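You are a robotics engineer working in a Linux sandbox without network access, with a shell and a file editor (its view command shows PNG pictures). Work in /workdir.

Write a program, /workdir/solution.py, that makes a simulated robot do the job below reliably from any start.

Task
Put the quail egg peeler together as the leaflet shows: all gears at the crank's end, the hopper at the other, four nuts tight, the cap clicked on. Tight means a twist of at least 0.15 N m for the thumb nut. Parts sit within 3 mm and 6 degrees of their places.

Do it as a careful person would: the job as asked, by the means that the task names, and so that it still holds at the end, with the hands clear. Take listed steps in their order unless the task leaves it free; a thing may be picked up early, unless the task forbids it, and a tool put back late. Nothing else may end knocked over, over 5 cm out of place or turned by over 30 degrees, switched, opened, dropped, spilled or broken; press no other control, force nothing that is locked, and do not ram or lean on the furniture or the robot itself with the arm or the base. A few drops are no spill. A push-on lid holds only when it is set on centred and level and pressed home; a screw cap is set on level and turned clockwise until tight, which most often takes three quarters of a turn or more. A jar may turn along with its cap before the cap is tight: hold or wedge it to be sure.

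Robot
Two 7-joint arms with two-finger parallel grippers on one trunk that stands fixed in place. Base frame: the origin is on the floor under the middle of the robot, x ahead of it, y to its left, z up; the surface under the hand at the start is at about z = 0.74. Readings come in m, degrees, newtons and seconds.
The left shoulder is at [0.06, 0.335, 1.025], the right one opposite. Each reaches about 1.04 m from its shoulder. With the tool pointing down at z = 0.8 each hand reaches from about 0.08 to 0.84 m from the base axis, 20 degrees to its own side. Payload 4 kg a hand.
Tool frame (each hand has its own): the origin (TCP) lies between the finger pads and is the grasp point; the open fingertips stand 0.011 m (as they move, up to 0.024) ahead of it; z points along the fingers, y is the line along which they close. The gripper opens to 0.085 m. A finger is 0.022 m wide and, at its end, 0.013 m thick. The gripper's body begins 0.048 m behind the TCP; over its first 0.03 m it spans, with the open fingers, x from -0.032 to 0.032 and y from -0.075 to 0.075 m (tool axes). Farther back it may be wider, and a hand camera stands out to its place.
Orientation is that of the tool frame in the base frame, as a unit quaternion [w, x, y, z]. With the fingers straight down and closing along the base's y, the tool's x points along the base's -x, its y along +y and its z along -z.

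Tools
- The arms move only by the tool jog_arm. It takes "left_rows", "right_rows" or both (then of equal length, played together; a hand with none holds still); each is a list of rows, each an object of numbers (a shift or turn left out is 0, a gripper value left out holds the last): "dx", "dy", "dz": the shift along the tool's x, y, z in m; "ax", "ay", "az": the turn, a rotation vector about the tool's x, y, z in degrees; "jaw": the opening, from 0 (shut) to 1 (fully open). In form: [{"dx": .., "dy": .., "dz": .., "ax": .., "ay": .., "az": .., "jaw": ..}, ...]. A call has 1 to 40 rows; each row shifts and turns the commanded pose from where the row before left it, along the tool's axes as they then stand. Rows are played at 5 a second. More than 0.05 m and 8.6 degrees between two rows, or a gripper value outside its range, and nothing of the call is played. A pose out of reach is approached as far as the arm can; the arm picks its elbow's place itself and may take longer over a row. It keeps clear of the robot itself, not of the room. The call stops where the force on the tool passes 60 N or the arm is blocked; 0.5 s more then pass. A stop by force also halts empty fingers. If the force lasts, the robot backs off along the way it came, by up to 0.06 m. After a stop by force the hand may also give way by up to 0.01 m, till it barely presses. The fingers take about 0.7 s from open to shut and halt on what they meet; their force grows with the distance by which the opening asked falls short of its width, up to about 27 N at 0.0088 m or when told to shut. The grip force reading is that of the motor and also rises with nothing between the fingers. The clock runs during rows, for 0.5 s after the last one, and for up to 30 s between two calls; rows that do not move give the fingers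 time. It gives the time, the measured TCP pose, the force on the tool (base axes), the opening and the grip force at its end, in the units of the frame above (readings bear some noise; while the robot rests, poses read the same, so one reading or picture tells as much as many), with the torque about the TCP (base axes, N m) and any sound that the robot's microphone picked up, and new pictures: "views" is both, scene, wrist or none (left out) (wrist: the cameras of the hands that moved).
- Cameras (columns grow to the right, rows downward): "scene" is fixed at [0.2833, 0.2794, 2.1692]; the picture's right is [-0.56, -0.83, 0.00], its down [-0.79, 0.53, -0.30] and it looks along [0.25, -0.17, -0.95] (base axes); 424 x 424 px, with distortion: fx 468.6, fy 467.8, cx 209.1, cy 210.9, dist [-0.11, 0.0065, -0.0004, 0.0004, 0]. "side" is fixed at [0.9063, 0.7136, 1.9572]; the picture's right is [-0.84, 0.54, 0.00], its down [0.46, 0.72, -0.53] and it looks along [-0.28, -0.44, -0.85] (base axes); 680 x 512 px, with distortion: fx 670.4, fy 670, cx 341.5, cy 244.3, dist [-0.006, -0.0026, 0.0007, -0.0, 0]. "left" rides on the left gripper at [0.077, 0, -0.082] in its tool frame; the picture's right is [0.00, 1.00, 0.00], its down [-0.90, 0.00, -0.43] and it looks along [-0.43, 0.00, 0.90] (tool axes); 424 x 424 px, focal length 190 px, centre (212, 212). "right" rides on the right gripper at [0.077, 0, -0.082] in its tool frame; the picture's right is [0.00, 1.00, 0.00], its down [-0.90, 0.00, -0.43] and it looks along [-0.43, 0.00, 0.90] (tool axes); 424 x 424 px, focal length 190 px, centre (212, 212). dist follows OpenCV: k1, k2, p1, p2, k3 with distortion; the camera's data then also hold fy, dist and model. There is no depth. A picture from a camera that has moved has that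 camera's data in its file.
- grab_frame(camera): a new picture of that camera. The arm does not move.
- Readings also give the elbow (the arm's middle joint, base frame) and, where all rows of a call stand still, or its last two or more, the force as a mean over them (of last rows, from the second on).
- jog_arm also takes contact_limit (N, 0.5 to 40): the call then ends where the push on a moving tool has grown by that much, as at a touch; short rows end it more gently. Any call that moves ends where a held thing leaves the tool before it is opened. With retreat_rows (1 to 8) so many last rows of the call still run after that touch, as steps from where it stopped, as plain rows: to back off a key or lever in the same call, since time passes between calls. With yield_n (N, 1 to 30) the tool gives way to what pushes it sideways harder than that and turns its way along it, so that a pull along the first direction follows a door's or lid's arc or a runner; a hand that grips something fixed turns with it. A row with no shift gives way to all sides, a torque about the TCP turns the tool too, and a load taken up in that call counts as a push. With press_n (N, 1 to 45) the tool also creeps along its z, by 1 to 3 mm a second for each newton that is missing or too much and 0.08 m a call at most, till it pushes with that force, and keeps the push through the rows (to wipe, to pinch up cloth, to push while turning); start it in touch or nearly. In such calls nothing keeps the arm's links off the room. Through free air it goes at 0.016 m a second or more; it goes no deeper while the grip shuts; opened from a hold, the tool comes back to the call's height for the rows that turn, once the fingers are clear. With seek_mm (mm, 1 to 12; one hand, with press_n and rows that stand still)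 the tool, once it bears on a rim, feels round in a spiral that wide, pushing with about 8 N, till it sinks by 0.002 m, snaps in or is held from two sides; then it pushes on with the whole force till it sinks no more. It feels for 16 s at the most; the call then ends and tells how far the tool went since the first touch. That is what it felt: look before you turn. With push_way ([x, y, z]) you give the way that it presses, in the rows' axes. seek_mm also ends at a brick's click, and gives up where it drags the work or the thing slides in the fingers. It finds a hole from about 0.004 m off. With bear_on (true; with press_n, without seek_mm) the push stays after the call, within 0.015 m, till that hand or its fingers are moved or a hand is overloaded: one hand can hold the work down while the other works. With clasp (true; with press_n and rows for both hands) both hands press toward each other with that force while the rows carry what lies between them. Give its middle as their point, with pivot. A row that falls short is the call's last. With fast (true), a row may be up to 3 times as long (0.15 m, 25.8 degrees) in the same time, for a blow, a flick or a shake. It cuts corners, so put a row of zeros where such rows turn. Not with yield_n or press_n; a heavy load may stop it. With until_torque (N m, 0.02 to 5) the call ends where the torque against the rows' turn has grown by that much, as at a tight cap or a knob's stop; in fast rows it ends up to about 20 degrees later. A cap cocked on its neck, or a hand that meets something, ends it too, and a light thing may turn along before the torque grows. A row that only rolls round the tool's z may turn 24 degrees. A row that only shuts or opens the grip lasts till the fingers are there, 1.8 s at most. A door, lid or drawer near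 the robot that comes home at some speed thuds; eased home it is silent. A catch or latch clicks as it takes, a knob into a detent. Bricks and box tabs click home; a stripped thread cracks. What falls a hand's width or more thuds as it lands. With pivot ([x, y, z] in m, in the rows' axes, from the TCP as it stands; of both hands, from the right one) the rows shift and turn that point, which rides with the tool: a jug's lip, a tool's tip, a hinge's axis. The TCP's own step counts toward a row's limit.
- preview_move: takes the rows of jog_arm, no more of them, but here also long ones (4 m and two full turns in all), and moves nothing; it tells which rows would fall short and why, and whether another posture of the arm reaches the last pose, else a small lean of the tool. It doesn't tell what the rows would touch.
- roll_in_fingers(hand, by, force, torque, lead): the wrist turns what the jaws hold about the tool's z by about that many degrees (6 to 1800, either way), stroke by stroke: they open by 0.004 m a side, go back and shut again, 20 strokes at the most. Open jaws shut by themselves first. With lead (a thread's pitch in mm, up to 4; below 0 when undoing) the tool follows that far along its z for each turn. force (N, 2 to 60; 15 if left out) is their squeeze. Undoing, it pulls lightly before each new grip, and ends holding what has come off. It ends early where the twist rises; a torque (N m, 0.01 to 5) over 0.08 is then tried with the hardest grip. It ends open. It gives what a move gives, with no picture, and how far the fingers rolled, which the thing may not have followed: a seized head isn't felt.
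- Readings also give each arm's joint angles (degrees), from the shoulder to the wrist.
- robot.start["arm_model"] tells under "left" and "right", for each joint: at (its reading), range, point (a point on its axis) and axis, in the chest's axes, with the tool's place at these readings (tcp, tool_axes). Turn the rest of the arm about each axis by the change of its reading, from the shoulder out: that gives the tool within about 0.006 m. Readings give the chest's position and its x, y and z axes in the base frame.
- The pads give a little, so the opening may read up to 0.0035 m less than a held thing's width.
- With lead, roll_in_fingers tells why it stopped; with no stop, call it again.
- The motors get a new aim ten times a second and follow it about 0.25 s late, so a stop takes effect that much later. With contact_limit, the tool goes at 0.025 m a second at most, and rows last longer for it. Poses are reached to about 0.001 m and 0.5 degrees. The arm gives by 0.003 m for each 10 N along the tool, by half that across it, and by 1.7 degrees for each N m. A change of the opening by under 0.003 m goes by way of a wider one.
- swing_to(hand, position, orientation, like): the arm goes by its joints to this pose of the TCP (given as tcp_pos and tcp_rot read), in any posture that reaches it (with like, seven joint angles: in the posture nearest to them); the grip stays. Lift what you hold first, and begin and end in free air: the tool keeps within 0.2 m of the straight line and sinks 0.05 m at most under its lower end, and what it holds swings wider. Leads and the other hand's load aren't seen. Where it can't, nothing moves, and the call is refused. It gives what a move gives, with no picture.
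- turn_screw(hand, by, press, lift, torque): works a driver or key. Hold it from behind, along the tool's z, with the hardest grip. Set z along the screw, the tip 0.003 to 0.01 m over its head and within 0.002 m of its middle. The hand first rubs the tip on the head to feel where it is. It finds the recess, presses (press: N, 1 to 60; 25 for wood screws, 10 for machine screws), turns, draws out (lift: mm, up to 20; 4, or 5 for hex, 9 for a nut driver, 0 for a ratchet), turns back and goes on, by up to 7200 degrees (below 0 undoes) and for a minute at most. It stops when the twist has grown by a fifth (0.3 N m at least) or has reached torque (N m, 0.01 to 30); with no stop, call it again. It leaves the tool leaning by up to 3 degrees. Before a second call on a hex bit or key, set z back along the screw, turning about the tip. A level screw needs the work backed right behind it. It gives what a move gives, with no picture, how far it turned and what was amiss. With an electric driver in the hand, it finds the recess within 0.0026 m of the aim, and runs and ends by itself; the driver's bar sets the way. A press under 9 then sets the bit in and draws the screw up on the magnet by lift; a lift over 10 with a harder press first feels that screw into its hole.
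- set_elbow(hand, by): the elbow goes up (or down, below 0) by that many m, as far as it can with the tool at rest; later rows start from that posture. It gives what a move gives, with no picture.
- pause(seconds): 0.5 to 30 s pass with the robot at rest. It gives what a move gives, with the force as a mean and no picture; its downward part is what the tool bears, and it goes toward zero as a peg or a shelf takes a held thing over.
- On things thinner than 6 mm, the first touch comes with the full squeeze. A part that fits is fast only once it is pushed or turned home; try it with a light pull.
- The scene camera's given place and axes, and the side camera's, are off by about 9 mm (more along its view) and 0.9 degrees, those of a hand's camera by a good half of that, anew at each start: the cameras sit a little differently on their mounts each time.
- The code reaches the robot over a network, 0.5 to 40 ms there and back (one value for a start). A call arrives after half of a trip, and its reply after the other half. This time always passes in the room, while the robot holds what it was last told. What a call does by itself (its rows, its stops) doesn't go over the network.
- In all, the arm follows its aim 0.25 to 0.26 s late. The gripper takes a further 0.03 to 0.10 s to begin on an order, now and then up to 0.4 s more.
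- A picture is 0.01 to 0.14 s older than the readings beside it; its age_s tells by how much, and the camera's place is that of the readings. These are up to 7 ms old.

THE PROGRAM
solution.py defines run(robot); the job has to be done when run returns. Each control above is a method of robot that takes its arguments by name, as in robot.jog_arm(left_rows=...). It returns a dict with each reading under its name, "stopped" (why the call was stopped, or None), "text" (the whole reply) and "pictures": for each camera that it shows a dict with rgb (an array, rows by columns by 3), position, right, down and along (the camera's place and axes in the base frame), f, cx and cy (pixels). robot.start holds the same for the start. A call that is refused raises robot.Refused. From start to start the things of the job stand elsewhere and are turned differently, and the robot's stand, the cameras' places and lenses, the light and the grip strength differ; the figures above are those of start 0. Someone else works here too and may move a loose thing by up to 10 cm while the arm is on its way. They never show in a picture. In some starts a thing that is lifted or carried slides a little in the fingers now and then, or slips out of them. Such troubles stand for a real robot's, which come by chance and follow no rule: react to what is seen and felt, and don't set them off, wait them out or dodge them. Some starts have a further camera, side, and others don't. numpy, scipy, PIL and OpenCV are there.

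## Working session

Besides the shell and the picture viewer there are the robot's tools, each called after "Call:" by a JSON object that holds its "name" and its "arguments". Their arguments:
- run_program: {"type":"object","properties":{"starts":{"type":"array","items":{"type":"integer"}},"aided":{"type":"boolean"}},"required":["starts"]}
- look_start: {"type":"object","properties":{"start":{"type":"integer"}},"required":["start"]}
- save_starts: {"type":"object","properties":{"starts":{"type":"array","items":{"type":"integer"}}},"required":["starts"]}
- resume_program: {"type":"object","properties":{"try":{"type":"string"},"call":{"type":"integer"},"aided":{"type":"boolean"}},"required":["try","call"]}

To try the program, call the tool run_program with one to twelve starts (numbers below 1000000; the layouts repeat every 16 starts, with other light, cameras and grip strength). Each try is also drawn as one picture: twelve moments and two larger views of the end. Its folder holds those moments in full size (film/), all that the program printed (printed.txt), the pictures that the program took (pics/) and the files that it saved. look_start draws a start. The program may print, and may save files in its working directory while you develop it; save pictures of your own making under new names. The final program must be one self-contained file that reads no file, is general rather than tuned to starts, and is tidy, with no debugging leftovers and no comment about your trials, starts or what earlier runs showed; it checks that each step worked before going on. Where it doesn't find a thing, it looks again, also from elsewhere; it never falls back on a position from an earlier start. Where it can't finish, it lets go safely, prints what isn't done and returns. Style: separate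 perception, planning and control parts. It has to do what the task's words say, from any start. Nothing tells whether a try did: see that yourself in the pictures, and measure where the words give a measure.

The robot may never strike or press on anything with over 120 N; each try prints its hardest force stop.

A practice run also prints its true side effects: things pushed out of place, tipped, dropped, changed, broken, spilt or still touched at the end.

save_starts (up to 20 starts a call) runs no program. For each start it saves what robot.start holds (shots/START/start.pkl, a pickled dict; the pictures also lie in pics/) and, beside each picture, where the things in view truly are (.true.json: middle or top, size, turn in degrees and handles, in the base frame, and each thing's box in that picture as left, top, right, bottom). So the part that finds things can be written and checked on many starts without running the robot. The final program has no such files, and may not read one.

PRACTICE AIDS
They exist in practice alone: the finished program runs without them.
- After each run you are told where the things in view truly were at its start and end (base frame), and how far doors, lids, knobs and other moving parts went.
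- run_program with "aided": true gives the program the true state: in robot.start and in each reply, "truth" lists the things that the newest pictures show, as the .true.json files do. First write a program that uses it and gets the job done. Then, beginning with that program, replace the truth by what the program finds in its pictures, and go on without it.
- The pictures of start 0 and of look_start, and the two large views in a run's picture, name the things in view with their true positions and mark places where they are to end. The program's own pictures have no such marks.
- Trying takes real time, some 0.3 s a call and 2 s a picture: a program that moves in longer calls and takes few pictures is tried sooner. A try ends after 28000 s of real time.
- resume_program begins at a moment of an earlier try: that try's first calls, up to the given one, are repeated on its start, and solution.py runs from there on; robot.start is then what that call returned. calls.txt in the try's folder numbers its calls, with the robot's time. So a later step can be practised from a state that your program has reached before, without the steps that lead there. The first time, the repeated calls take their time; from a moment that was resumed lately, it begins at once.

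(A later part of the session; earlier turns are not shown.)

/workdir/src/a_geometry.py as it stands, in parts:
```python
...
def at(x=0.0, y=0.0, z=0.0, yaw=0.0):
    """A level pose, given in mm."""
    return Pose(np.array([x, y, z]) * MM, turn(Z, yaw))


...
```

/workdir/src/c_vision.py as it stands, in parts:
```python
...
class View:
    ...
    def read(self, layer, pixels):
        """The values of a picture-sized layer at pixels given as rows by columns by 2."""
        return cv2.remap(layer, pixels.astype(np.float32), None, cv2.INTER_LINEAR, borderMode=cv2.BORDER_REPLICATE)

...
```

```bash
        else:
            print('The peeler is put together.')
        self.finish()

    def persist(self, name, method, arguments):
        for attempt in range(6):
            try:
                method(attempt, *arguments)
                return True
            except Setback as setback:
                print(f'While {name}: {setback}.')
                self.recover()
        return False

    def recover(self):
        """Brings the scene and the hand into a state from which a task can begin anew."""
        mover, part = self.mover, self.mover.load
        if part and mover.width < mover.load_width - 0.006:
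            mover.load = None
            self.forget(part, mover.tool.pos)

    def forget(self, part, near):
        self.scene.parts.remove(part)
        self.lost = part.kind, near

    def finish(self):
        """Puts down what is still held and takes the hands away."""
        for action in (self.put_down, self.mover.park):
            try:
                action()
            except Setback as setback:
                print(f'While clearing the hands: {setback}.')

    def begin(self, attempt):
        self.mover.hand = 'right'
        self.mover.use('left')
        self.observer.survey(attempt)

    def grasp(self, body, plan):
        """Looks at a body from just above its grip and, if it is still there, brings the fingers round it."""
        mover, grip = self.mover, plan.grip
        mover.use(plan.hand)
        for _ in range(3):
            before = body.pose @ grip.approach
            mover.travel(mover.reach.leaned(before @ at(z=-65), before.pos), grip.width + GRIP_PLAY)
            if not self.observer.confirm(body):
                return False
            goal = body.pose @ grip.approach
            if goal.gap(before)[0] < 0.008:
                break
        near = goal @ at(z=-max((body.pose(body.shape.points) - goal.pos) @ -goal.rot[:, 2]).clip(-0.02, 0.02) / MM - 30)
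        mover.move(near, length=0.02)
        mover.settle(near, 0.0015)
        mover.feel(goal, 5)
        if mover.tool.gap(goal)[0] > 0.003:
            mover.back_off()
            raise Setback(f'the fingers met something before they were round the {body.kind}')
        return True

    def slide_housing(self, attempt):
        mover, housing = self.mover, self.scene.housing
        goal = self.planner.housing_spot() if attempt < 3 else None
        plan = goal and self.planner.pull(goal, self.rig.tools(), mover.costs())
        if not plan:
            return
        if not self.grasp(housing, plan):
            raise Setback('the housing is not where it was')
        mover.grip(0)
        hold, shift = mover.tool.inv() @ housing.pose, (goal.pos - housing.pose.pos) * [1, 1, 0]
        mover.move(mover.tool.shifted(shift), length=0.008)
        slid = mover.tool @ hold
        housing.pose = Pose((*slid.pos[:2], housing.pose.pos[2]), turn(Z, heading(slid.rot[:, 0])))
        mover.release(GRIP_PLAY)
        self.observer.watch_housing(self.observer.inspect(mover.hand, housing.pose.pos + Z * 0.04, 0.25))

    def pick(self, part, plan):
        mover, grip = self.mover, plan.grip
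        if not self.grasp(part, plan):
            self.forget(part, part.pose.pos)
            raise Setback(f'the {part.kind} is not where it was')
        skew = part.pose @ grip.approach @ (part.pose @ grip.held).inv()
        skewed = grip.held.gap(grip.approach)[1] > 2
        # A part between pegs is held lightly till it is out, so that a skewed hand does not wedge it.
        mover.grip(grip.width - 0.001 if skewed else 0)
        if abs(mover.width - grip.width) > 0.004:
            mover.grip(grip.width + GRIP_PLAY)
            mover.back_off()
            raise Setback(f'the fingers did not close on the {part.kind} as planned')
        part.pose = skew @ part.pose
        part.attach(mover.hand, self.rig.tools())
        middle = grip.held.inv()(part.shape.middle)
        part.pose = part.pose.shifted(Y * (middle - part.pose(part.shape.middle))[1])
        mover.load, mover.load_width = part, grip.width
        mover.move(mover.tool.shifted(Z * 0.03), length=0.008)
        if skewed:
            mover.grip(0)

    def put_down(self, goals=None):
        """Sets the held part down, at one of some goals or else on a free spot."""
        mover, part = self.mover, self.mover.load
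        if not part:
            return
        spots = itertools.islice(self.planner.spots(part, mover.tool.pos), 30)
        for options in [goals] if goals else (variants(part.kind, spot) for spot in spots):
            goal = self.planner.delivery(part, mover.width, options, 0.02, mover.tool)
            if goal:
                break
        else:
            raise Setback(f'there is no place to put the {part.kind} down')
        mover.travel((goal @ part.pose.inv()).shifted(Z * 0.02))
        mover.feel(mover.tool.shifted(-Z * 0.024), 5)
        part.parent, part.pose, part.views = None, goal, []
        mover.release()

    def seat(self, step):
        """A step's place in the housing; the hopper's goes with the hood."""
        if step.kind == 'hopper':
            return self.scene.fitted('hood')[0].pose @ at(z=-RIM) @ step.seat
        return step.seat

    def goals(self, step):
        return variants(step.kind, self.scene.housing.pose @ self.seat(step))

    def fetch(self, k):
        """Takes up a part for a step, by way of a spot on the table if no grip suits both ends."""
        step, mover = STEPS[k], self.mover
        if self.lost:
            self.observer.find(*self.lost)
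            self.lost = None
        if not self.scene.loose(step.kind):
            self.observer.find(step.kind)
        for _ in range(2):
            goal_sets = [self.goals(s) for s in STEPS[k:] if s.kind == step.kind]
            part, plan = self.planner.assignment(step.kind, goal_sets, step.hover, self.rig.tools(), mover.costs())
            if plan:
                return self.pick(part, plan)
            stops = self.planner.relay(part, goal_sets[0], step.hover, self.rig.tools(), mover.costs())
            if not stops:
                break
            self.pick(part, self.planner.transfer(part, stops, 0.02, self.rig.tools(), mover.costs()))
            self.put_down(stops)
        raise Setback(f'there is no way to take the {step.kind} to its place')

    def aim(self, step):
        """The tool's pose that puts the held part in its seat."""
        mover = self.mover
        goal = self.planner.delivery(mover.load, mover.width, self.goals(step), step.hover, mover.tool)
        if goal is None:
            self.put_down()
            raise Setback(f'the {step.kind} cannot be fitted as it lies in the fingers')
        return goal @ mover.load.pose.inv()

    def line_up(self, step, heights):
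        """Holds the part at some heights over its seat and looks each time. Returns the aim."""
        mover, observer, views = self.mover, self.observer, []
        for height in heights:
            goal = mover.reach.leaned(self.aim(step).shifted(Z * height), longest=0.731)
            if views:
                mover.move(goal, length=0.02)
                mover.settle(goal, 0.002)
            else:
                mover.travel(goal)
            views.append(observer.look())
            observer.watch_housing(views)
            if observer.watch_load(views[-1:]) < 0.35:
                self.put_down()
                raise Setback(f'the {step.kind} is not made out in the fingers')
        for hood in self.scene.fitted('hood') if step.kind == 'hopper' else ():
            refit(views, hood, self.scene.bodies(hood), (1.5, 1, 0.1, 0.05, 0.05, 0.5))
        return self.aim(step)

    def insert(self, step, attempt):
        """Lowers the held part into its seat, and tries again a little aside if it does not go in."""
        mover, part = self.mover, self.mover.load
        high = CEILING - lowest(part.shape, self.scene.housing.pose @ step.seat)
        for count, (ahead, aside) in enumerate(((0, 0), (0, 0), (1.2, 0), (-1.2, 0), (0, 1.2), (0, -1.2))):
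            goal = self.line_up(step, (step.hover,) if count else (high, step.hover))
            goal = goal.shifted(turn(Z, heading(goal.rot[:, 0]))[:, :2] @ (ahead, aside) * MM)
            mover.move(goal.shifted(Z * step.hover), length=0.01)
            mover.settle(goal.shifted(Z * step.hover), 0.0008)
            mover.feel(goal.shifted(-Z * 0.003), 5)
            if (mover.tool.pos - goal.pos)[2] < (0.008 if step.kind == 'worm' else 0.0025):
                return
            mover.move(goal.shifted(Z * step.hover), length=0.01)
        self.put_down()
        raise Setback(f'the {step.kind} does not go into its place')

    def click(self):
        """Presses the held cap home. Tells whether it was heard to take."""
        mover, self.rig.heard, depth = self.mover, '', 0.0
        while depth < 0.009 and not self.rig.heard:
            mover.move(mover.tool.shifted(-Z * 0.003), length=0.001)
            depth += 0.003
        mover.move(mover.tool.shifted(Z * (depth - 0.002)), length=0.002)
        return bool(self.rig.heard)

    def install(self, attempt, k):
        step, mover, housing = STEPS[k], self.mover, self.scene.housing
        if not mover.load:
            self.fetch(k)
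        part = mover.load
        self.insert(step, attempt)
        clicked = step.kind != 'cap' or self.click()
        held = housing.pose.inv() @ part.place(self.rig.tools())
        seat = min(variants(step.kind, self.seat(step)), key=lambda v: v.gap(held)[1])
        part.parent, part.pose = housing, Pose((*held.pos[:2], seat.pos[2]), seat.rot)
        mover.release(0.005 if step.kind == 'worm' else RELEASE_PLAY)
        if not (self.observer.sits(part, seat, *((0.004, 14) if step.kind == 'bar' else ())) and clicked):
            part.parent, part.pose = None, part.place()
            raise Setback(f'the {step.kind} does not sit in its place')
        self.done[k] = part

    def nut_centre(self, nut):
        return nut.place().pos + Z * NUT_GRIP * MM

    def come_to_nut(self, nut):
        """Brings open fingers round a nut on its stud, the tool along the stud."""
        mover = self.mover
        hand = self.planner.driver(self.nut_centre(nut), mover.costs())
        if hand is None:
            raise Setback('no hand reaches the nut from above')
        mover.use(hand)
        roll = np.clip(self.rig.joints(hand)[6], -120, 120)
        if mover.tool.gap(Pose(self.nut_centre(nut), mover.tool.rot))[0] > 0.005:
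            above = mover.reach.pose(self.nut_centre(nut) + Z * 0.035, -Z, roll)
            mover.travel(mover.reach.leaned(above, longest=0.731), NUT_OPEN)
            self.observer.nut_height(nut)
            mover.feel(Pose(self.nut_centre(nut), above.rot), 6)

    def spin(self, nut, height):
        """Turns a nut down to a height in mm, or till it bears. Returns the height that is then seen."""
        bears = False
        while not bears and nut.pose.pos[2] / MM > height + 0.1:
            degrees = min((nut.pose.pos[2] / MM - height) / NUT_LEAD * 360, STROKE)
            bears = self.mover.stroke(self.nut_centre(nut), degrees)
            nut.pose = nut.pose.shifted(-Z * MM * NUT_LEAD * degrees / 360 * (0.5 if bears else 1))
        self.mover.grip(NUT_OPEN)
        return self.observer.nut_height(nut)

    def run_down(self, attempt, k):
        """Leaves the first nut of a bar just clear of it, since one tight nut alone would tip the bar."""
        self.come_to_nut(self.done[k])
        if self.spin(self.done[k], NUT_SEAT + 1.5) > NUT_SEAT + 2.6:
            raise Setback('the nut has not gone down')

    def tighten(self, attempt, k):
        nut = self.done[k]
        self.come_to_nut(nut)
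        if nut.pose.pos[2] / MM > NUT_SEAT + 0.9 and self.spin(nut, NUT_SEAT) > NUT_SEAT + 1.5:
            raise Setback('the nut has not gone down')
        if not any(self.mover.tighten(self.nut_centre(nut)) for _ in range(3)):
            raise Setback('the nut does not come tight')
        if abs(self.observer.nut_height(nut) - NUT_SEAT) > 1.8:
            raise Setback('the nut has come tight at the wrong height')

    def review(self, attempt):
        """Looks at the finished peeler from three sides."""
        mover, housing = self.mover, self.scene.housing
        views = self.observer.inspect(mover.hand, housing.pose.pos + Z * 0.08, 0.22, ((-110, 10), (0, -10), (110, 10)))
        self.observer.watch_housing(views)
        for k, part in self.done.items():
            if STEPS[k].kind in ('bar', 'nut', 'hood', 'hopper', 'gear', 'crank', 'cap'):
                rating = refit(views, part, self.scene.bodies(part), FITTED, FITTED_WIDE)
                seat = STEPS[k].seat.shifted(Z * MM * (NUT_SEAT - NUT_START) * (part.kind == 'nut'))
                if rating < 0.4 or not alike(part.kind, part.pose, seat, 0.003, 6):
                    print(f'The {part.kind} is not seen in its place.')


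def run(robot):
    Job(robot).run()
EOF
cat > dev/harness.py <<'EOF'


# ---- development harness (not part of the final program) ----
import pickle, time, os, io, traceback
RESUME = None
_log = open('log.txt', 'w', buffering=1); _n = dict(calls=0, pics=0, t=0., task='')
def log(*a): print(*a, file=_log)
def show(p): return f"{np.round(p.pos*1000,1).tolist()} yaw {heading(p.rot[:,0]):.1f} tilt {np.round(rotvec(align(Z,p.rot[:,2]))[:2],1).tolist()}"
class Proxy:
    def __init__(s, r): s.r = r; s.start = r.start; s.Refused = r.Refused; s.truth = r.start.get('truth')
    def __getattr__(s, name):
        def f(**kw):
            try: r = getattr(s.r, name)(**kw)
            except s.r.Refused as e: log('REFUSED', name, e); raise
            _n['calls'] += 1; s.truth = r.get('truth', s.truth)
            if name != 'grab_frame':
                _n['t'] = r['time_s']; h = kw.get('hand') or ('left' if 'left_rows' in kw else 'right'); rows = kw.get(h + '_rows', [])
                extra = [l for l in r['text'].split('\n') if l and not l.startswith(('left', 'right', 'chest', 'time_s', 'truth'))]
                log(f"   [{_n['calls']}] t={r['time_s']:.1f} {name if name != 'jog_arm' else len(rows)} {h[0]} {np.round(np.array(r[h+'_tcp_pos'])*1000,1).tolist()} w={r[h+'_width']*1000:.1f} F={r[h+'_ft_force']} Tz={r[h+'_wrist_torque'][2]} j={np.round(r[h+'_joint angles']).astype(int).tolist()}", ' | '.join(extra)[:300])
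            return r
        return f
_look = Rig.look
def look(self, hand):
    pic = dict(self.robot.grab_frame(camera=hand)['pictures'][hand]); _n['pics'] += 1; name = f"v{_n['pics']:03d}"
    w = {k: self.width(k) for k in HANDS}
    v = View(pic, hand, self.tools(), w, self.mounts); v.name = name
    sc = JOB.scene
    pickle.dump(dict(pic, hand=hand, tools={k: (t.pos, t.rot) for k, t in self.tools().items()}, widths=w, mounts={h: (m.pos, m.rot) for h, m in self.mounts.items()}, truth=self.robot.truth, task=_n['task'],
                     bodies=[(b.kind, b.pose.pos, b.pose.rot, b.parent if not isinstance(b.parent, Body) else 'housing') for b in sc.bodies()]), open(name + '.pkl', 'wb'))
    log(f"   [{_n['calls']}] picture {name} lag {(v.given @ CAMERA.inv()).gap(self.tool(hand))[0]*1000:.1f}")
    return v
Rig.look = look
def true_of(body, tools=None):
    T = JOB.rig.robot.truth or []
    c = body.place(tools or JOB.rig.tools())(body.shape.middle); T = [t for t in T if body.kind in t['name'].split()[-1]]
    if not T: return ''
    t = min(T, key=lambda t: np.linalg.norm(t['centre'] - c)); return f"true-fit {np.round((t['centre'] - c) * 1000, 1).tolist()} yaw {t['yaw']} tilt {t['tilt']}"
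_refit = refit
def refit(views, body, others, *a, **k):
    was = body.pose; t0 = time.time(); r = _refit(views, body, others, *a, **k)
    d = Pose(body.pose(body.shape.middle) - was(body.shape.middle), body.pose.rot @ was.rot.T)
    log(f"  refit {body.kind} {r:.2f} n={support(views, body, others)[1]:.0f} {'in hand' if isinstance(body.parent, str) else show(body.pose)} moved {np.round(d.pos*1000,1).tolist()} {np.round(rotvec(d.rot),1).tolist()} {true_of(body, views[-1].tools)} {time.time()-t0:.1f}s"); return r
_search = search
def search(views, kind, *a, **k):
    t0 = time.time(); r = _search(views, kind, *a, **k); log(f'  search {kind} {time.time()-t0:.0f}s')
    for q, b in r[:k.get('count', 1) + 1]: log(f'     {q:.2f} {show(b.pose)} {true_of(b)}')
    return r
def traced(cls, name, say):
    f = getattr(cls, name)
    def g(self, *a, **k):
        t0 = time.time(); r = f(self, *a, **k); log(f'  {name}', say(self, r, *a), f'{time.time()-t0:.0f}s'); return r
    setattr(cls, name, g)
def plan_text(p): return p and f"{p.hand} cost {p.cost:.1f} grip {np.round(p.grip.held.pos*1000).tolist()} tilt {angle(p.grip.held.rot[:,2], -Z):.0f} skew {p.grip.held.gap(p.grip.approach)[1]:.0f}"
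traced(Planner, 'assignment', lambda s, r, *a: f'{show(r[0].pose)} {plan_text(r[1])}')
traced(Planner, 'pull', lambda s, r, g, *a: f'{show(g)} {plan_text(r)}')
traced(Observer, 'calibrate', lambda s, r, h: f'{h} {show(s.scene.housing.pose)} {[round(float(support([v], s.scene.housing)[0]), 2) for v in r]} mount {np.round(r[0].mounts[h].pos*1000,1)} {np.round(rotvec(r[0].mounts[h].rot),2)}')
traced(Observer, 'survey', lambda s, r, *a: ''.join(f'\n      {b.kind} {show(b.pose)}' for b in s.scene.bodies()))
_feel = Mover.feel
def feel(self, goal, *a, **k):
    r = _feel(self, goal, *a, **k); log('  feel: off', np.round((self.tool.pos - goal.pos) * 1000, 1).tolist(), show(JOB.scene.housing.pose.inv() @ self.load.place(self.rig.tools())) if self.load else ''); return r
Mover.feel = feel
class Saver(pickle.Pickler):
    def persistent_id(s, o):
        if isinstance(o, Proxy): return ('robot',)
        if isinstance(o, type) and globals().get(o.__name__) is o and o.__name__ != 'Rotation': return ('class', o.__name__)
        if isinstance(o, Shape):
            for k, v in SHAPES.items():
                if v is o: return ('shape', k)
class Loader(pickle.Unpickler):
    def persistent_load(s, i): return s.robot if i[0] == 'robot' else globals()[i[1]] if i[0] == 'class' else SHAPES[i[1]]
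_persist = Job.persist; _index = [0]
def persist(self, name, method, arguments):
    i = _index[0]; _index[0] += 1
    if RESUME and i < RESUME[1]: return True
    if STOP is not None and i >= STOP: return True
    _n['task'] = f'{i} {name}'; log(f"TASK {i} {name} {arguments} after call {_n['calls']} t={_n['t']:.0f} wall {time.strftime('%H:%M:%S')}")
    for b in self.scene.bodies():
        for v in b.views: v.layers.clear()
    Saver(open(f'state_{i:02d}.pkl', 'wb')).dump(self)
    return _persist(self, name, method, arguments)
Job.persist = persist
_print = print
def print(*a, **k):
    _print(*a, **k)
    if 'file' not in k: _print('PRINT', *a, file=_log)
STOP = None
def run(robot):
    global JOB
    robot = Proxy(robot)
    if RESUME:
        L = Loader(open(f'/workdir/runs/{RESUME[0]}/state_{RESUME[1]:02d}.pkl', 'rb')); L.robot = robot; JOB = L.load()
        if 'left_tcp_pos' in robot.start: JOB.rig.state = robot.start
        _n['calls'] = RESUME[2]
    else: JOB = Job(robot)
    try: JOB.run()
    except Exception: log(traceback.format_exc()); raise
    log(f"END t={_n['t']:.0f} wall {time.strftime('%H:%M:%S')}")
EOF
cat > dev/mk.sh <<'EOF'
#!/bin/bash
# usage: mk.sh [final | python lines appended to the harness]
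cd /workdir
if [ "$1" = final ]; then cat src/[a-z]_*.py > solution.py; else (cat src/[a-z]_*.py dev/harness.py; echo "$1") > solution.py; fi
cd /tmp && python -c "exec(open('/workdir/solution.py').read())" && echo ok
EOF
sed -i 's/P.burden(sc.housing.pose)/P.burden(np.zeros((1,3)))[0]/; s/P.burden(g)/P.burden((g.pos-sc.housing.pose.pos)[None])[0]/' dev/t15.py
export OMP_NUM_THREADS=1; (python dev/t15.py 2 8 14 4 > /tmp/a.txt 2>&1 &  python dev/t15.py 11 13 5 7 > /tmp/b.txt 2>&1; wait); cat /tmp/a.txt /tmp/b.txt; dev/mk.sh
```

```text
2: burden 50.6 -> 22.7 by [-48. -24.] ('right', np.float64(1.9), [-108.0, 0.0, 50.0]) 0s; basket:l1/0 plate:l17/32/sk6 plate:r6/10/sk3 roller:l4/10 roller:r4/0 worm:r4/0 bar:l3/0 bar:r2/0 nut:l1/0 nut:l1/0 nut:r1/0 nut:r1/0 hood:l3/0 hopper:l1/0 gear:l0/0 crank:l1/0 cap:l1/0
8: burden 41.5 -> 15.2 by [-48. -16.] ('right', np.float64(0.7), [50.0, 56.0, 52.0]) 0s; basket:l2/0 plate:r6/10/sk3 plate:r8/10/sk3 roller:r2/0 roller:r4/10 worm:r2/0 bar:r3/0 bar:l3/0 nut:l1/0 nut:l1/0 nut:r1/0 nut:l2/10 hood:l3/10 hopper:l1/0 gear:l0/0 crank:l7/10 cap:l1/0
14: burden 30.0 -> 24.1 by [ -8. -24.] ('left', np.float64(0.6), [50.0, 56.0, 52.0]) 0s; basket:l1/0 plate:r6/10/sk3 plate:r16/32/sk3 roller:r2/0 roller:r2/0 worm:r2/0 bar:r3/0 bar:l3/0 nut:r0/0 nut:l1/0 nut:l1/0 nut:l3/10 hood:l2/0 hopper:l1/0 gear:l0/0 crank:l1/0 cap:l2/10
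4: burden 123.0 -> 12.3 by [-88. -16.] ('left', np.float64(1.1), [0.0, -56.0, 52.0]) 1s; basket:l1/0 plate:r6/0/sk3 plate:r7/10/sk3 roller:r1/0 roller:r1/0 worm:r1/0 bar:r3/0 bar:r3/0 nut:l1/10 nut:l0/0 nut:r4/10 nut:r4/0 hood:l2/0 hopper:l1/0 gear:l1/10 crank:l2/10 cap:l4/10
11: burden 23.1 -> 13.7 by [-32. -16.] ('right', np.float64(0.6), [50.0, 56.0, 52.0]) 0s; basket:l1/0 plate:r6/10/sk3 plate:r8/10/sk3 roller:r2/0 roller:r3/10 worm:r2/0 bar:r3/0 bar:l3/0 nut:r0/0 nut:l3/10 nut:r2/0 nut:l3/10 hood:l3/10 hopper:l1/0 gear:l1/0 crank:l2/0 cap:l1/0
13: burden 105.2 -> 74.1 by [-16.  64.] ('left', np.float64(2.0), [0.0, 56.0, 52.0]) 0s; basket:l1/0 plate:r26/32/sk9 plate:r15/0/sk9 roller:r4/10 roller:r4/10 worm:r7/10 bar:l6/20 bar:r2/0 nut:l1/0 nut:l2/10 nut:r1/0 nut:r2/0 hood:l3/10 hopper:l5/20 gear:l2/10 crank:l9/20 cap:l2/10
5: burden 80.1 -> 7.0 by [-96. -24.] ('left', np.float64(1.3), [0.0, 56.0, 52.0]) 1s; basket:l1/0 plate:r6/0/sk3 plate:r7/10/sk3 roller:r2/0 roller:r2/0 worm:r1/0 bar:r3/0 bar:r4/0 nut:l1/0 nut:r1/0 nut:l0/0 nut:r3/0 hood:l2/0 hopper:l0/0 gear:l0/0 crank:l3/0 cap:l1/0
7: burden 53.4 -> 5.2 by [-56.   8.] ('right', np.float64(0.9), [0.0, -56.0, 52.0]) 2s; basket:l1/0 plate:r6/0/sk3 plate:r5/10/sk3 roller:r1/0 roller:r1/0 worm:r1/0 bar:r3/0 bar:r3/0 nut:r1/0 nut:l1/0 nut:r4/10 nut:r3/10 hood:l2/0 hopper:l1/10 gear:r2/10 crank:r3/0 cap:l4/20
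ok
```

```bash
cd /workdir && python - <<'EOF'
p='src/h_job.py'; s=open(p).read()
a=s.index("        near = goal @ at(z=-max("); b=s.index("\n",a)
s=s[:a]+"        near = goal @ at(z=-25)"+s[b:]
open(p,'w').write(s)
EOF
dev/mk.sh "STOP = 5"
```

```text
ok
```

Call:
{"name": "run_program", "arguments": {"starts": [16,2,7,13], "aided": true}}

```text
start 16: the program ran to its end; ended at 314 s after 175 calls; force stops 0; side effects: none; picture: runs/014_start16/film.png
truly, at the start (base frame, m): peeler housing middle [0.623, 0.045, 0.806], turned -112.0 degrees; shell basket middle [0.583, 0.376, 0.765], turned -90.0 degrees; bearing plate middle [0.778, -0.189, 0.781], turned -89.0 degrees; clamp bar middle [0.542, -0.256, 0.76], turned -89.0 degrees; bearing plate middle [0.781, -0.313, 0.781], turned -89.0 degrees; clamp bar middle [0.586, -0.255, 0.76], turned -89.0 degrees; rubber roller middle [0.632, -0.257, 0.766], turned -89.0 degrees; rubber roller middle [0.678, -0.256, 0.766], turned -89.0 degrees; feed worm middle [0.724, -0.255, 0.766], turned -89.0 degrees; peeler hood middle [0.725, 0.376, 0.782], turned -90.0 degrees; egg hopper middle [0.74, 0.245, 0.771], turned -90.0 degrees; crown gear middle [0.64, 0.245, 0.772], turned -90.0 degrees; crank middle [0.462, 0.405, 0.767], turned -45.0 degrees; thumb nut middle [0.454, -0.09, 0.747], turned 12.0 degrees; thumb nut middle [0.474, -0.246, 0.755], turned -160.0 degrees; thumb nut middle [0.495, -0.287, 0.755], turned -89.0 degrees
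truly, at the end (base frame, m): peeler housing middle [0.571, 0.02, 0.806], turned -113.0 degrees; shell basket middle [0.576, 0.035, 0.767], turned -113.0 degrees; bearing plate middle [0.543, -0.044, 0.783], turned -23.0 degrees; clamp bar middle [0.542, -0.256, 0.76], turned -89.0 degrees; bearing plate middle [0.61, 0.113, 0.783], turned -23.0 degrees; clamp bar middle [0.586, -0.255, 0.76], turned -89.0 degrees; rubber roller middle [0.632, -0.257, 0.766], turned -89.0 degrees; rubber roller middle [0.678, -0.256, 0.766], turned -89.0 degrees; feed worm middle [0.724, -0.255, 0.766], turned -89.0 degrees; peeler hood middle [0.725, 0.376, 0.782], turned -90.0 degrees; egg hopper middle [0.74, 0.245, 0.771], turned -90.0 degrees; crown gear middle [0.64, 0.245, 0.772], turned -90.0 degrees; crank middle [0.462, 0.405, 0.767], turned -45.0 degrees; thumb nut middle [0.454, -0.09, 0.747], turned 12.0 degrees; thumb nut middle [0.474, -0.246, 0.755], turned -160.0 degrees; thumb nut middle [0.495, -0.287, 0.755], turned -89.0 degrees
While fitting the plate: the plate cannot be fitted as it lies in the fingers.
The peeler is put together.

start 2: the program ran to its end; ended at 407 s after 194 calls; force stops 0; side effects: none; picture: runs/014_start2/film.png
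truly, at the start (base frame, m): peeler housing middle [0.634, 0.149, 0.806], turned 27.0 degrees; shell basket middle [0.583, 0.476, 0.765], turned -90.0 degrees; bearing plate middle [0.773, -0.077, 0.781], turned -90.0 degrees; clamp bar middle [0.535, -0.137, 0.76], turned -90.0 degrees; bearing plate middle [0.771, -0.201, 0.781], turned -90.0 degrees; clamp bar middle [0.579, -0.137, 0.76], turned -90.0 degrees; rubber roller middle [0.624, -0.141, 0.766], turned -90.0 degrees; rubber roller middle [0.67, -0.141, 0.766], turned -90.0 degrees; feed worm middle [0.716, -0.141, 0.766], turned -90.0 degrees; peeler hood middle [0.725, 0.476, 0.782], turned -90.0 degrees; egg hopper middle [0.74, 0.345, 0.771], turned -90.0 degrees; crown gear middle [0.643, 0.331, 0.772], turned 101.0 degrees; crank middle [0.476, 0.496, 0.767], turned -84.0 degrees; thumb nut middle [0.446, -0.005, 0.747], turned -128.0 degrees; thumb nut middle [0.487, -0.106, 0.755], turned -90.0 degrees; thumb nut middle [0.482, -0.154, 0.755], turned -101.0 degrees
truly, at the end (base frame, m): peeler housing middle [0.591, 0.129, 0.806], turned 27.0 degrees; shell basket middle [0.578, 0.122, 0.767], turned -153.0 degrees; bearing plate middle [0.653, 0.161, 0.783], turned 117.0 degrees; clamp bar middle [0.535, -0.137, 0.76], turned -90.0 degrees; bearing plate middle [0.502, 0.084, 0.783], turned -63.0 degrees; clamp bar middle [0.579, -0.137, 0.76], turned -90.0 degrees; rubber roller middle [0.625, -0.141, 0.766], turned -90.0 degrees; rubber roller middle [0.671, -0.141, 0.766], turned -90.0 degrees; feed worm middle [0.717, -0.141, 0.766], turned -90.0 degrees; peeler hood middle [0.725, 0.476, 0.782], turned -90.0 degrees; egg hopper middle [0.74, 0.345, 0.771], turned -90.0 degrees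; crown gear middle [0.643, 0.331, 0.772], turned 101.0 degrees; crank middle [0.476, 0.496, 0.767], turned -84.0 degrees; thumb nut middle [0.446, -0.005, 0.747], turned -128.0 degrees; thumb nut middle [0.487, -0.106, 0.755], turned -90.0 degrees; thumb nut middle [0.482, -0.154, 0.755], turned -101.0 degrees
While fitting the plate: the plate cannot be fitted as it lies in the fingers.
While fitting the plate: the plate cannot be fitted as it lies in the fingers.
While fitting the plate: the plate cannot be fitted as it lies in the fingers.
While fitting the plate: the plate cannot be fitted as it lies in the fingers.
The peeler is put together.

start 7: the program ran to its end; ended at 387 s after 211 calls; force stops 0; side effects: none; picture: runs/014_start7/film.png
truly, at the start (base frame, m): peeler housing middle [0.679, -0.06, 0.806], turned -83.0 degrees; shell basket middle [0.571, 0.264, 0.765], turned -89.0 degrees; bearing plate middle [0.77, -0.281, 0.781], turned -90.0 degrees; clamp bar middle [0.533, -0.343, 0.76], turned -90.0 degrees; bearing plate middle [0.77, -0.405, 0.781], turned -90.0 degrees; clamp bar middle [0.577, -0.343, 0.76], turned -90.0 degrees; rubber roller middle [0.623, -0.346, 0.766], turned -90.0 degrees; rubber roller middle [0.669, -0.346, 0.766], turned -90.0 degrees; feed worm middle [0.715, -0.346, 0.766], turned -90.0 degrees; peeler hood middle [0.713, 0.266, 0.782], turned -89.0 degrees; egg hopper middle [0.73, 0.136, 0.771], turned -89.0 degrees; crown gear middle [0.596, 0.135, 0.772], turned -168.0 degrees; crank middle [0.48, 0.24, 0.767], turned 65.0 degrees; thumb nut middle [0.549, -0.208, 0.749], turned 109.0 degrees; thumb nut middle [0.437, -0.236, 0.747], turned 89.0 degrees; thumb nut middle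 [0.435, -0.362, 0.747], turned 43.0 degrees
truly, at the end (base frame, m): peeler housing middle [0.627, -0.051, 0.806], turned -82.0 degrees; shell basket middle [0.625, -0.035, 0.767], turned -82.0 degrees; bearing plate middle [0.613, 0.048, 0.783], turned 8.0 degrees; clamp bar middle [0.533, -0.343, 0.76], turned -90.0 degrees; bearing plate middle [0.637, -0.121, 0.783], turned -172.0 degrees; clamp bar middle [0.577, -0.343, 0.76], turned -90.0 degrees; rubber roller middle [0.623, -0.346, 0.766], turned -90.0 degrees; rubber roller middle [0.669, -0.346, 0.766], turned -90.0 degrees; feed worm middle [0.715, -0.346, 0.766], turned -90.0 degrees; peeler hood middle [0.713, 0.266, 0.782], turned -89.0 degrees; egg hopper middle [0.73, 0.136, 0.771], turned -89.0 degrees; crown gear middle [0.596, 0.135, 0.772], turned -168.0 degrees; crank middle [0.48, 0.24, 0.767], turned 65.0 degrees; thumb nut middle [0.549, -0.208, 0.749], turned 109.0 degrees; thumb nut middle [0.437, -0.236, 0.747], turned 89.0 degrees; thumb nut middle [0.435, -0.362, 0.747], turned 43.0 degrees
While fitting the plate: the fingers met something before they were round the plate.
While fitting the plate: the plate cannot be fitted as it lies in the fingers.
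While fitting the plate: the fingers met something before they were round the plate.
While fitting the plate: the plate cannot be fitted as it lies in the fingers.
While fitting the plate: the fingers met something before they were round the plate.
While fitting the plate: the plate cannot be fitted as it lies in the fingers.
The peeler is put together.

start 13: the program ran to its end; ended at 259 s after 119 calls; force stops 0; side effects: ep plate is still touched; picture: runs/014_start13/film.png
truly, at the start (base frame, m): peeler housing middle [0.647, 0.041, 0.806], turned 10.0 degrees; shell basket middle [0.633, 0.376, 0.765], turned -90.0 degrees; bearing plate middle [0.82, -0.181, 0.781], turned -90.0 degrees; clamp bar middle [0.583, -0.243, 0.76], turned -90.0 degrees; bearing plate middle [0.82, -0.305, 0.781], turned -90.0 degrees; clamp bar middle [0.627, -0.243, 0.76], turned -90.0 degrees; rubber roller middle [0.673, -0.246, 0.766], turned -90.0 degrees; rubber roller middle [0.719, -0.246, 0.766], turned -90.0 degrees; feed worm middle [0.765, -0.246, 0.766], turned -90.0 degrees; peeler hood middle [0.775, 0.376, 0.782], turned -90.0 degrees; egg hopper middle [0.818, 0.226, 0.771], turned -173.0 degrees; crown gear middle [0.646, 0.255, 0.772], turned -11.0 degrees; crank middle [0.489, 0.377, 0.759], turned -100.0 degrees; thumb nut middle [0.584, -0.091, 0.747], turned -115.0 degrees; thumb nut middle [0.489, -0.215, 0.747], turned 171.0 degrees; thumb nut middle [0.488, -0.303, 0.747], turned 14.0 degrees
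truly, at the end (base frame, m): peeler housing middle [0.636, 0.019, 0.806], turned 11.0 degrees; shell basket middle [0.622, 0.017, 0.767], turned -169.0 degrees; bearing plate middle [0.706, 0.032, 0.783], turned -79.0 degrees; clamp bar middle [0.584, -0.243, 0.76], turned -90.0 degrees; bearing plate middle [0.34, -0.53, 1.002], turned -155.0 degrees; clamp bar middle [0.628, -0.243, 0.76], turned -90.0 degrees; rubber roller middle [0.674, -0.246, 0.766], turned -90.0 degrees; rubber roller middle [0.72, -0.246, 0.766], turned -90.0 degrees; feed worm middle [0.766, -0.246, 0.766], turned -90.0 degrees; peeler hood middle [0.775, 0.376, 0.782], turned -90.0 degrees; egg hopper middle [0.818, 0.226, 0.771], turned -173.0 degrees; crown gear middle [0.646, 0.255, 0.772], turned -11.0 degrees; crank middle [0.489, 0.377, 0.759], turned -100.0 degrees; thumb nut middle [0.584, -0.091, 0.747], turned -115.0 degrees; thumb nut middle [0.489, -0.215, 0.747], turned 171.0 degrees; thumb nut middle [0.488, -0.303, 0.747], turned 14.0 degrees
While fitting the plate: there is no place to put the plate down.
While fitting the plate: there is no place to put the plate down.
While fitting the plate: there is no place to put the plate down.
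While fitting the plate: there is no place to put the plate down.
While fitting the plate: there is no place to put the plate down.
While fitting the plate: there is no place to put the plate down.
Not done: fitting the plate, fitting the roller, fitting the worm, fitting the bar, fitting the nut, running a nut down, tightening a nut, fitting the hood, fitting the hopper, fitting the gear, fitting the crank, fitting the cap, checking the peeler
While clearing the hands: there is no place to put the plate down.
```

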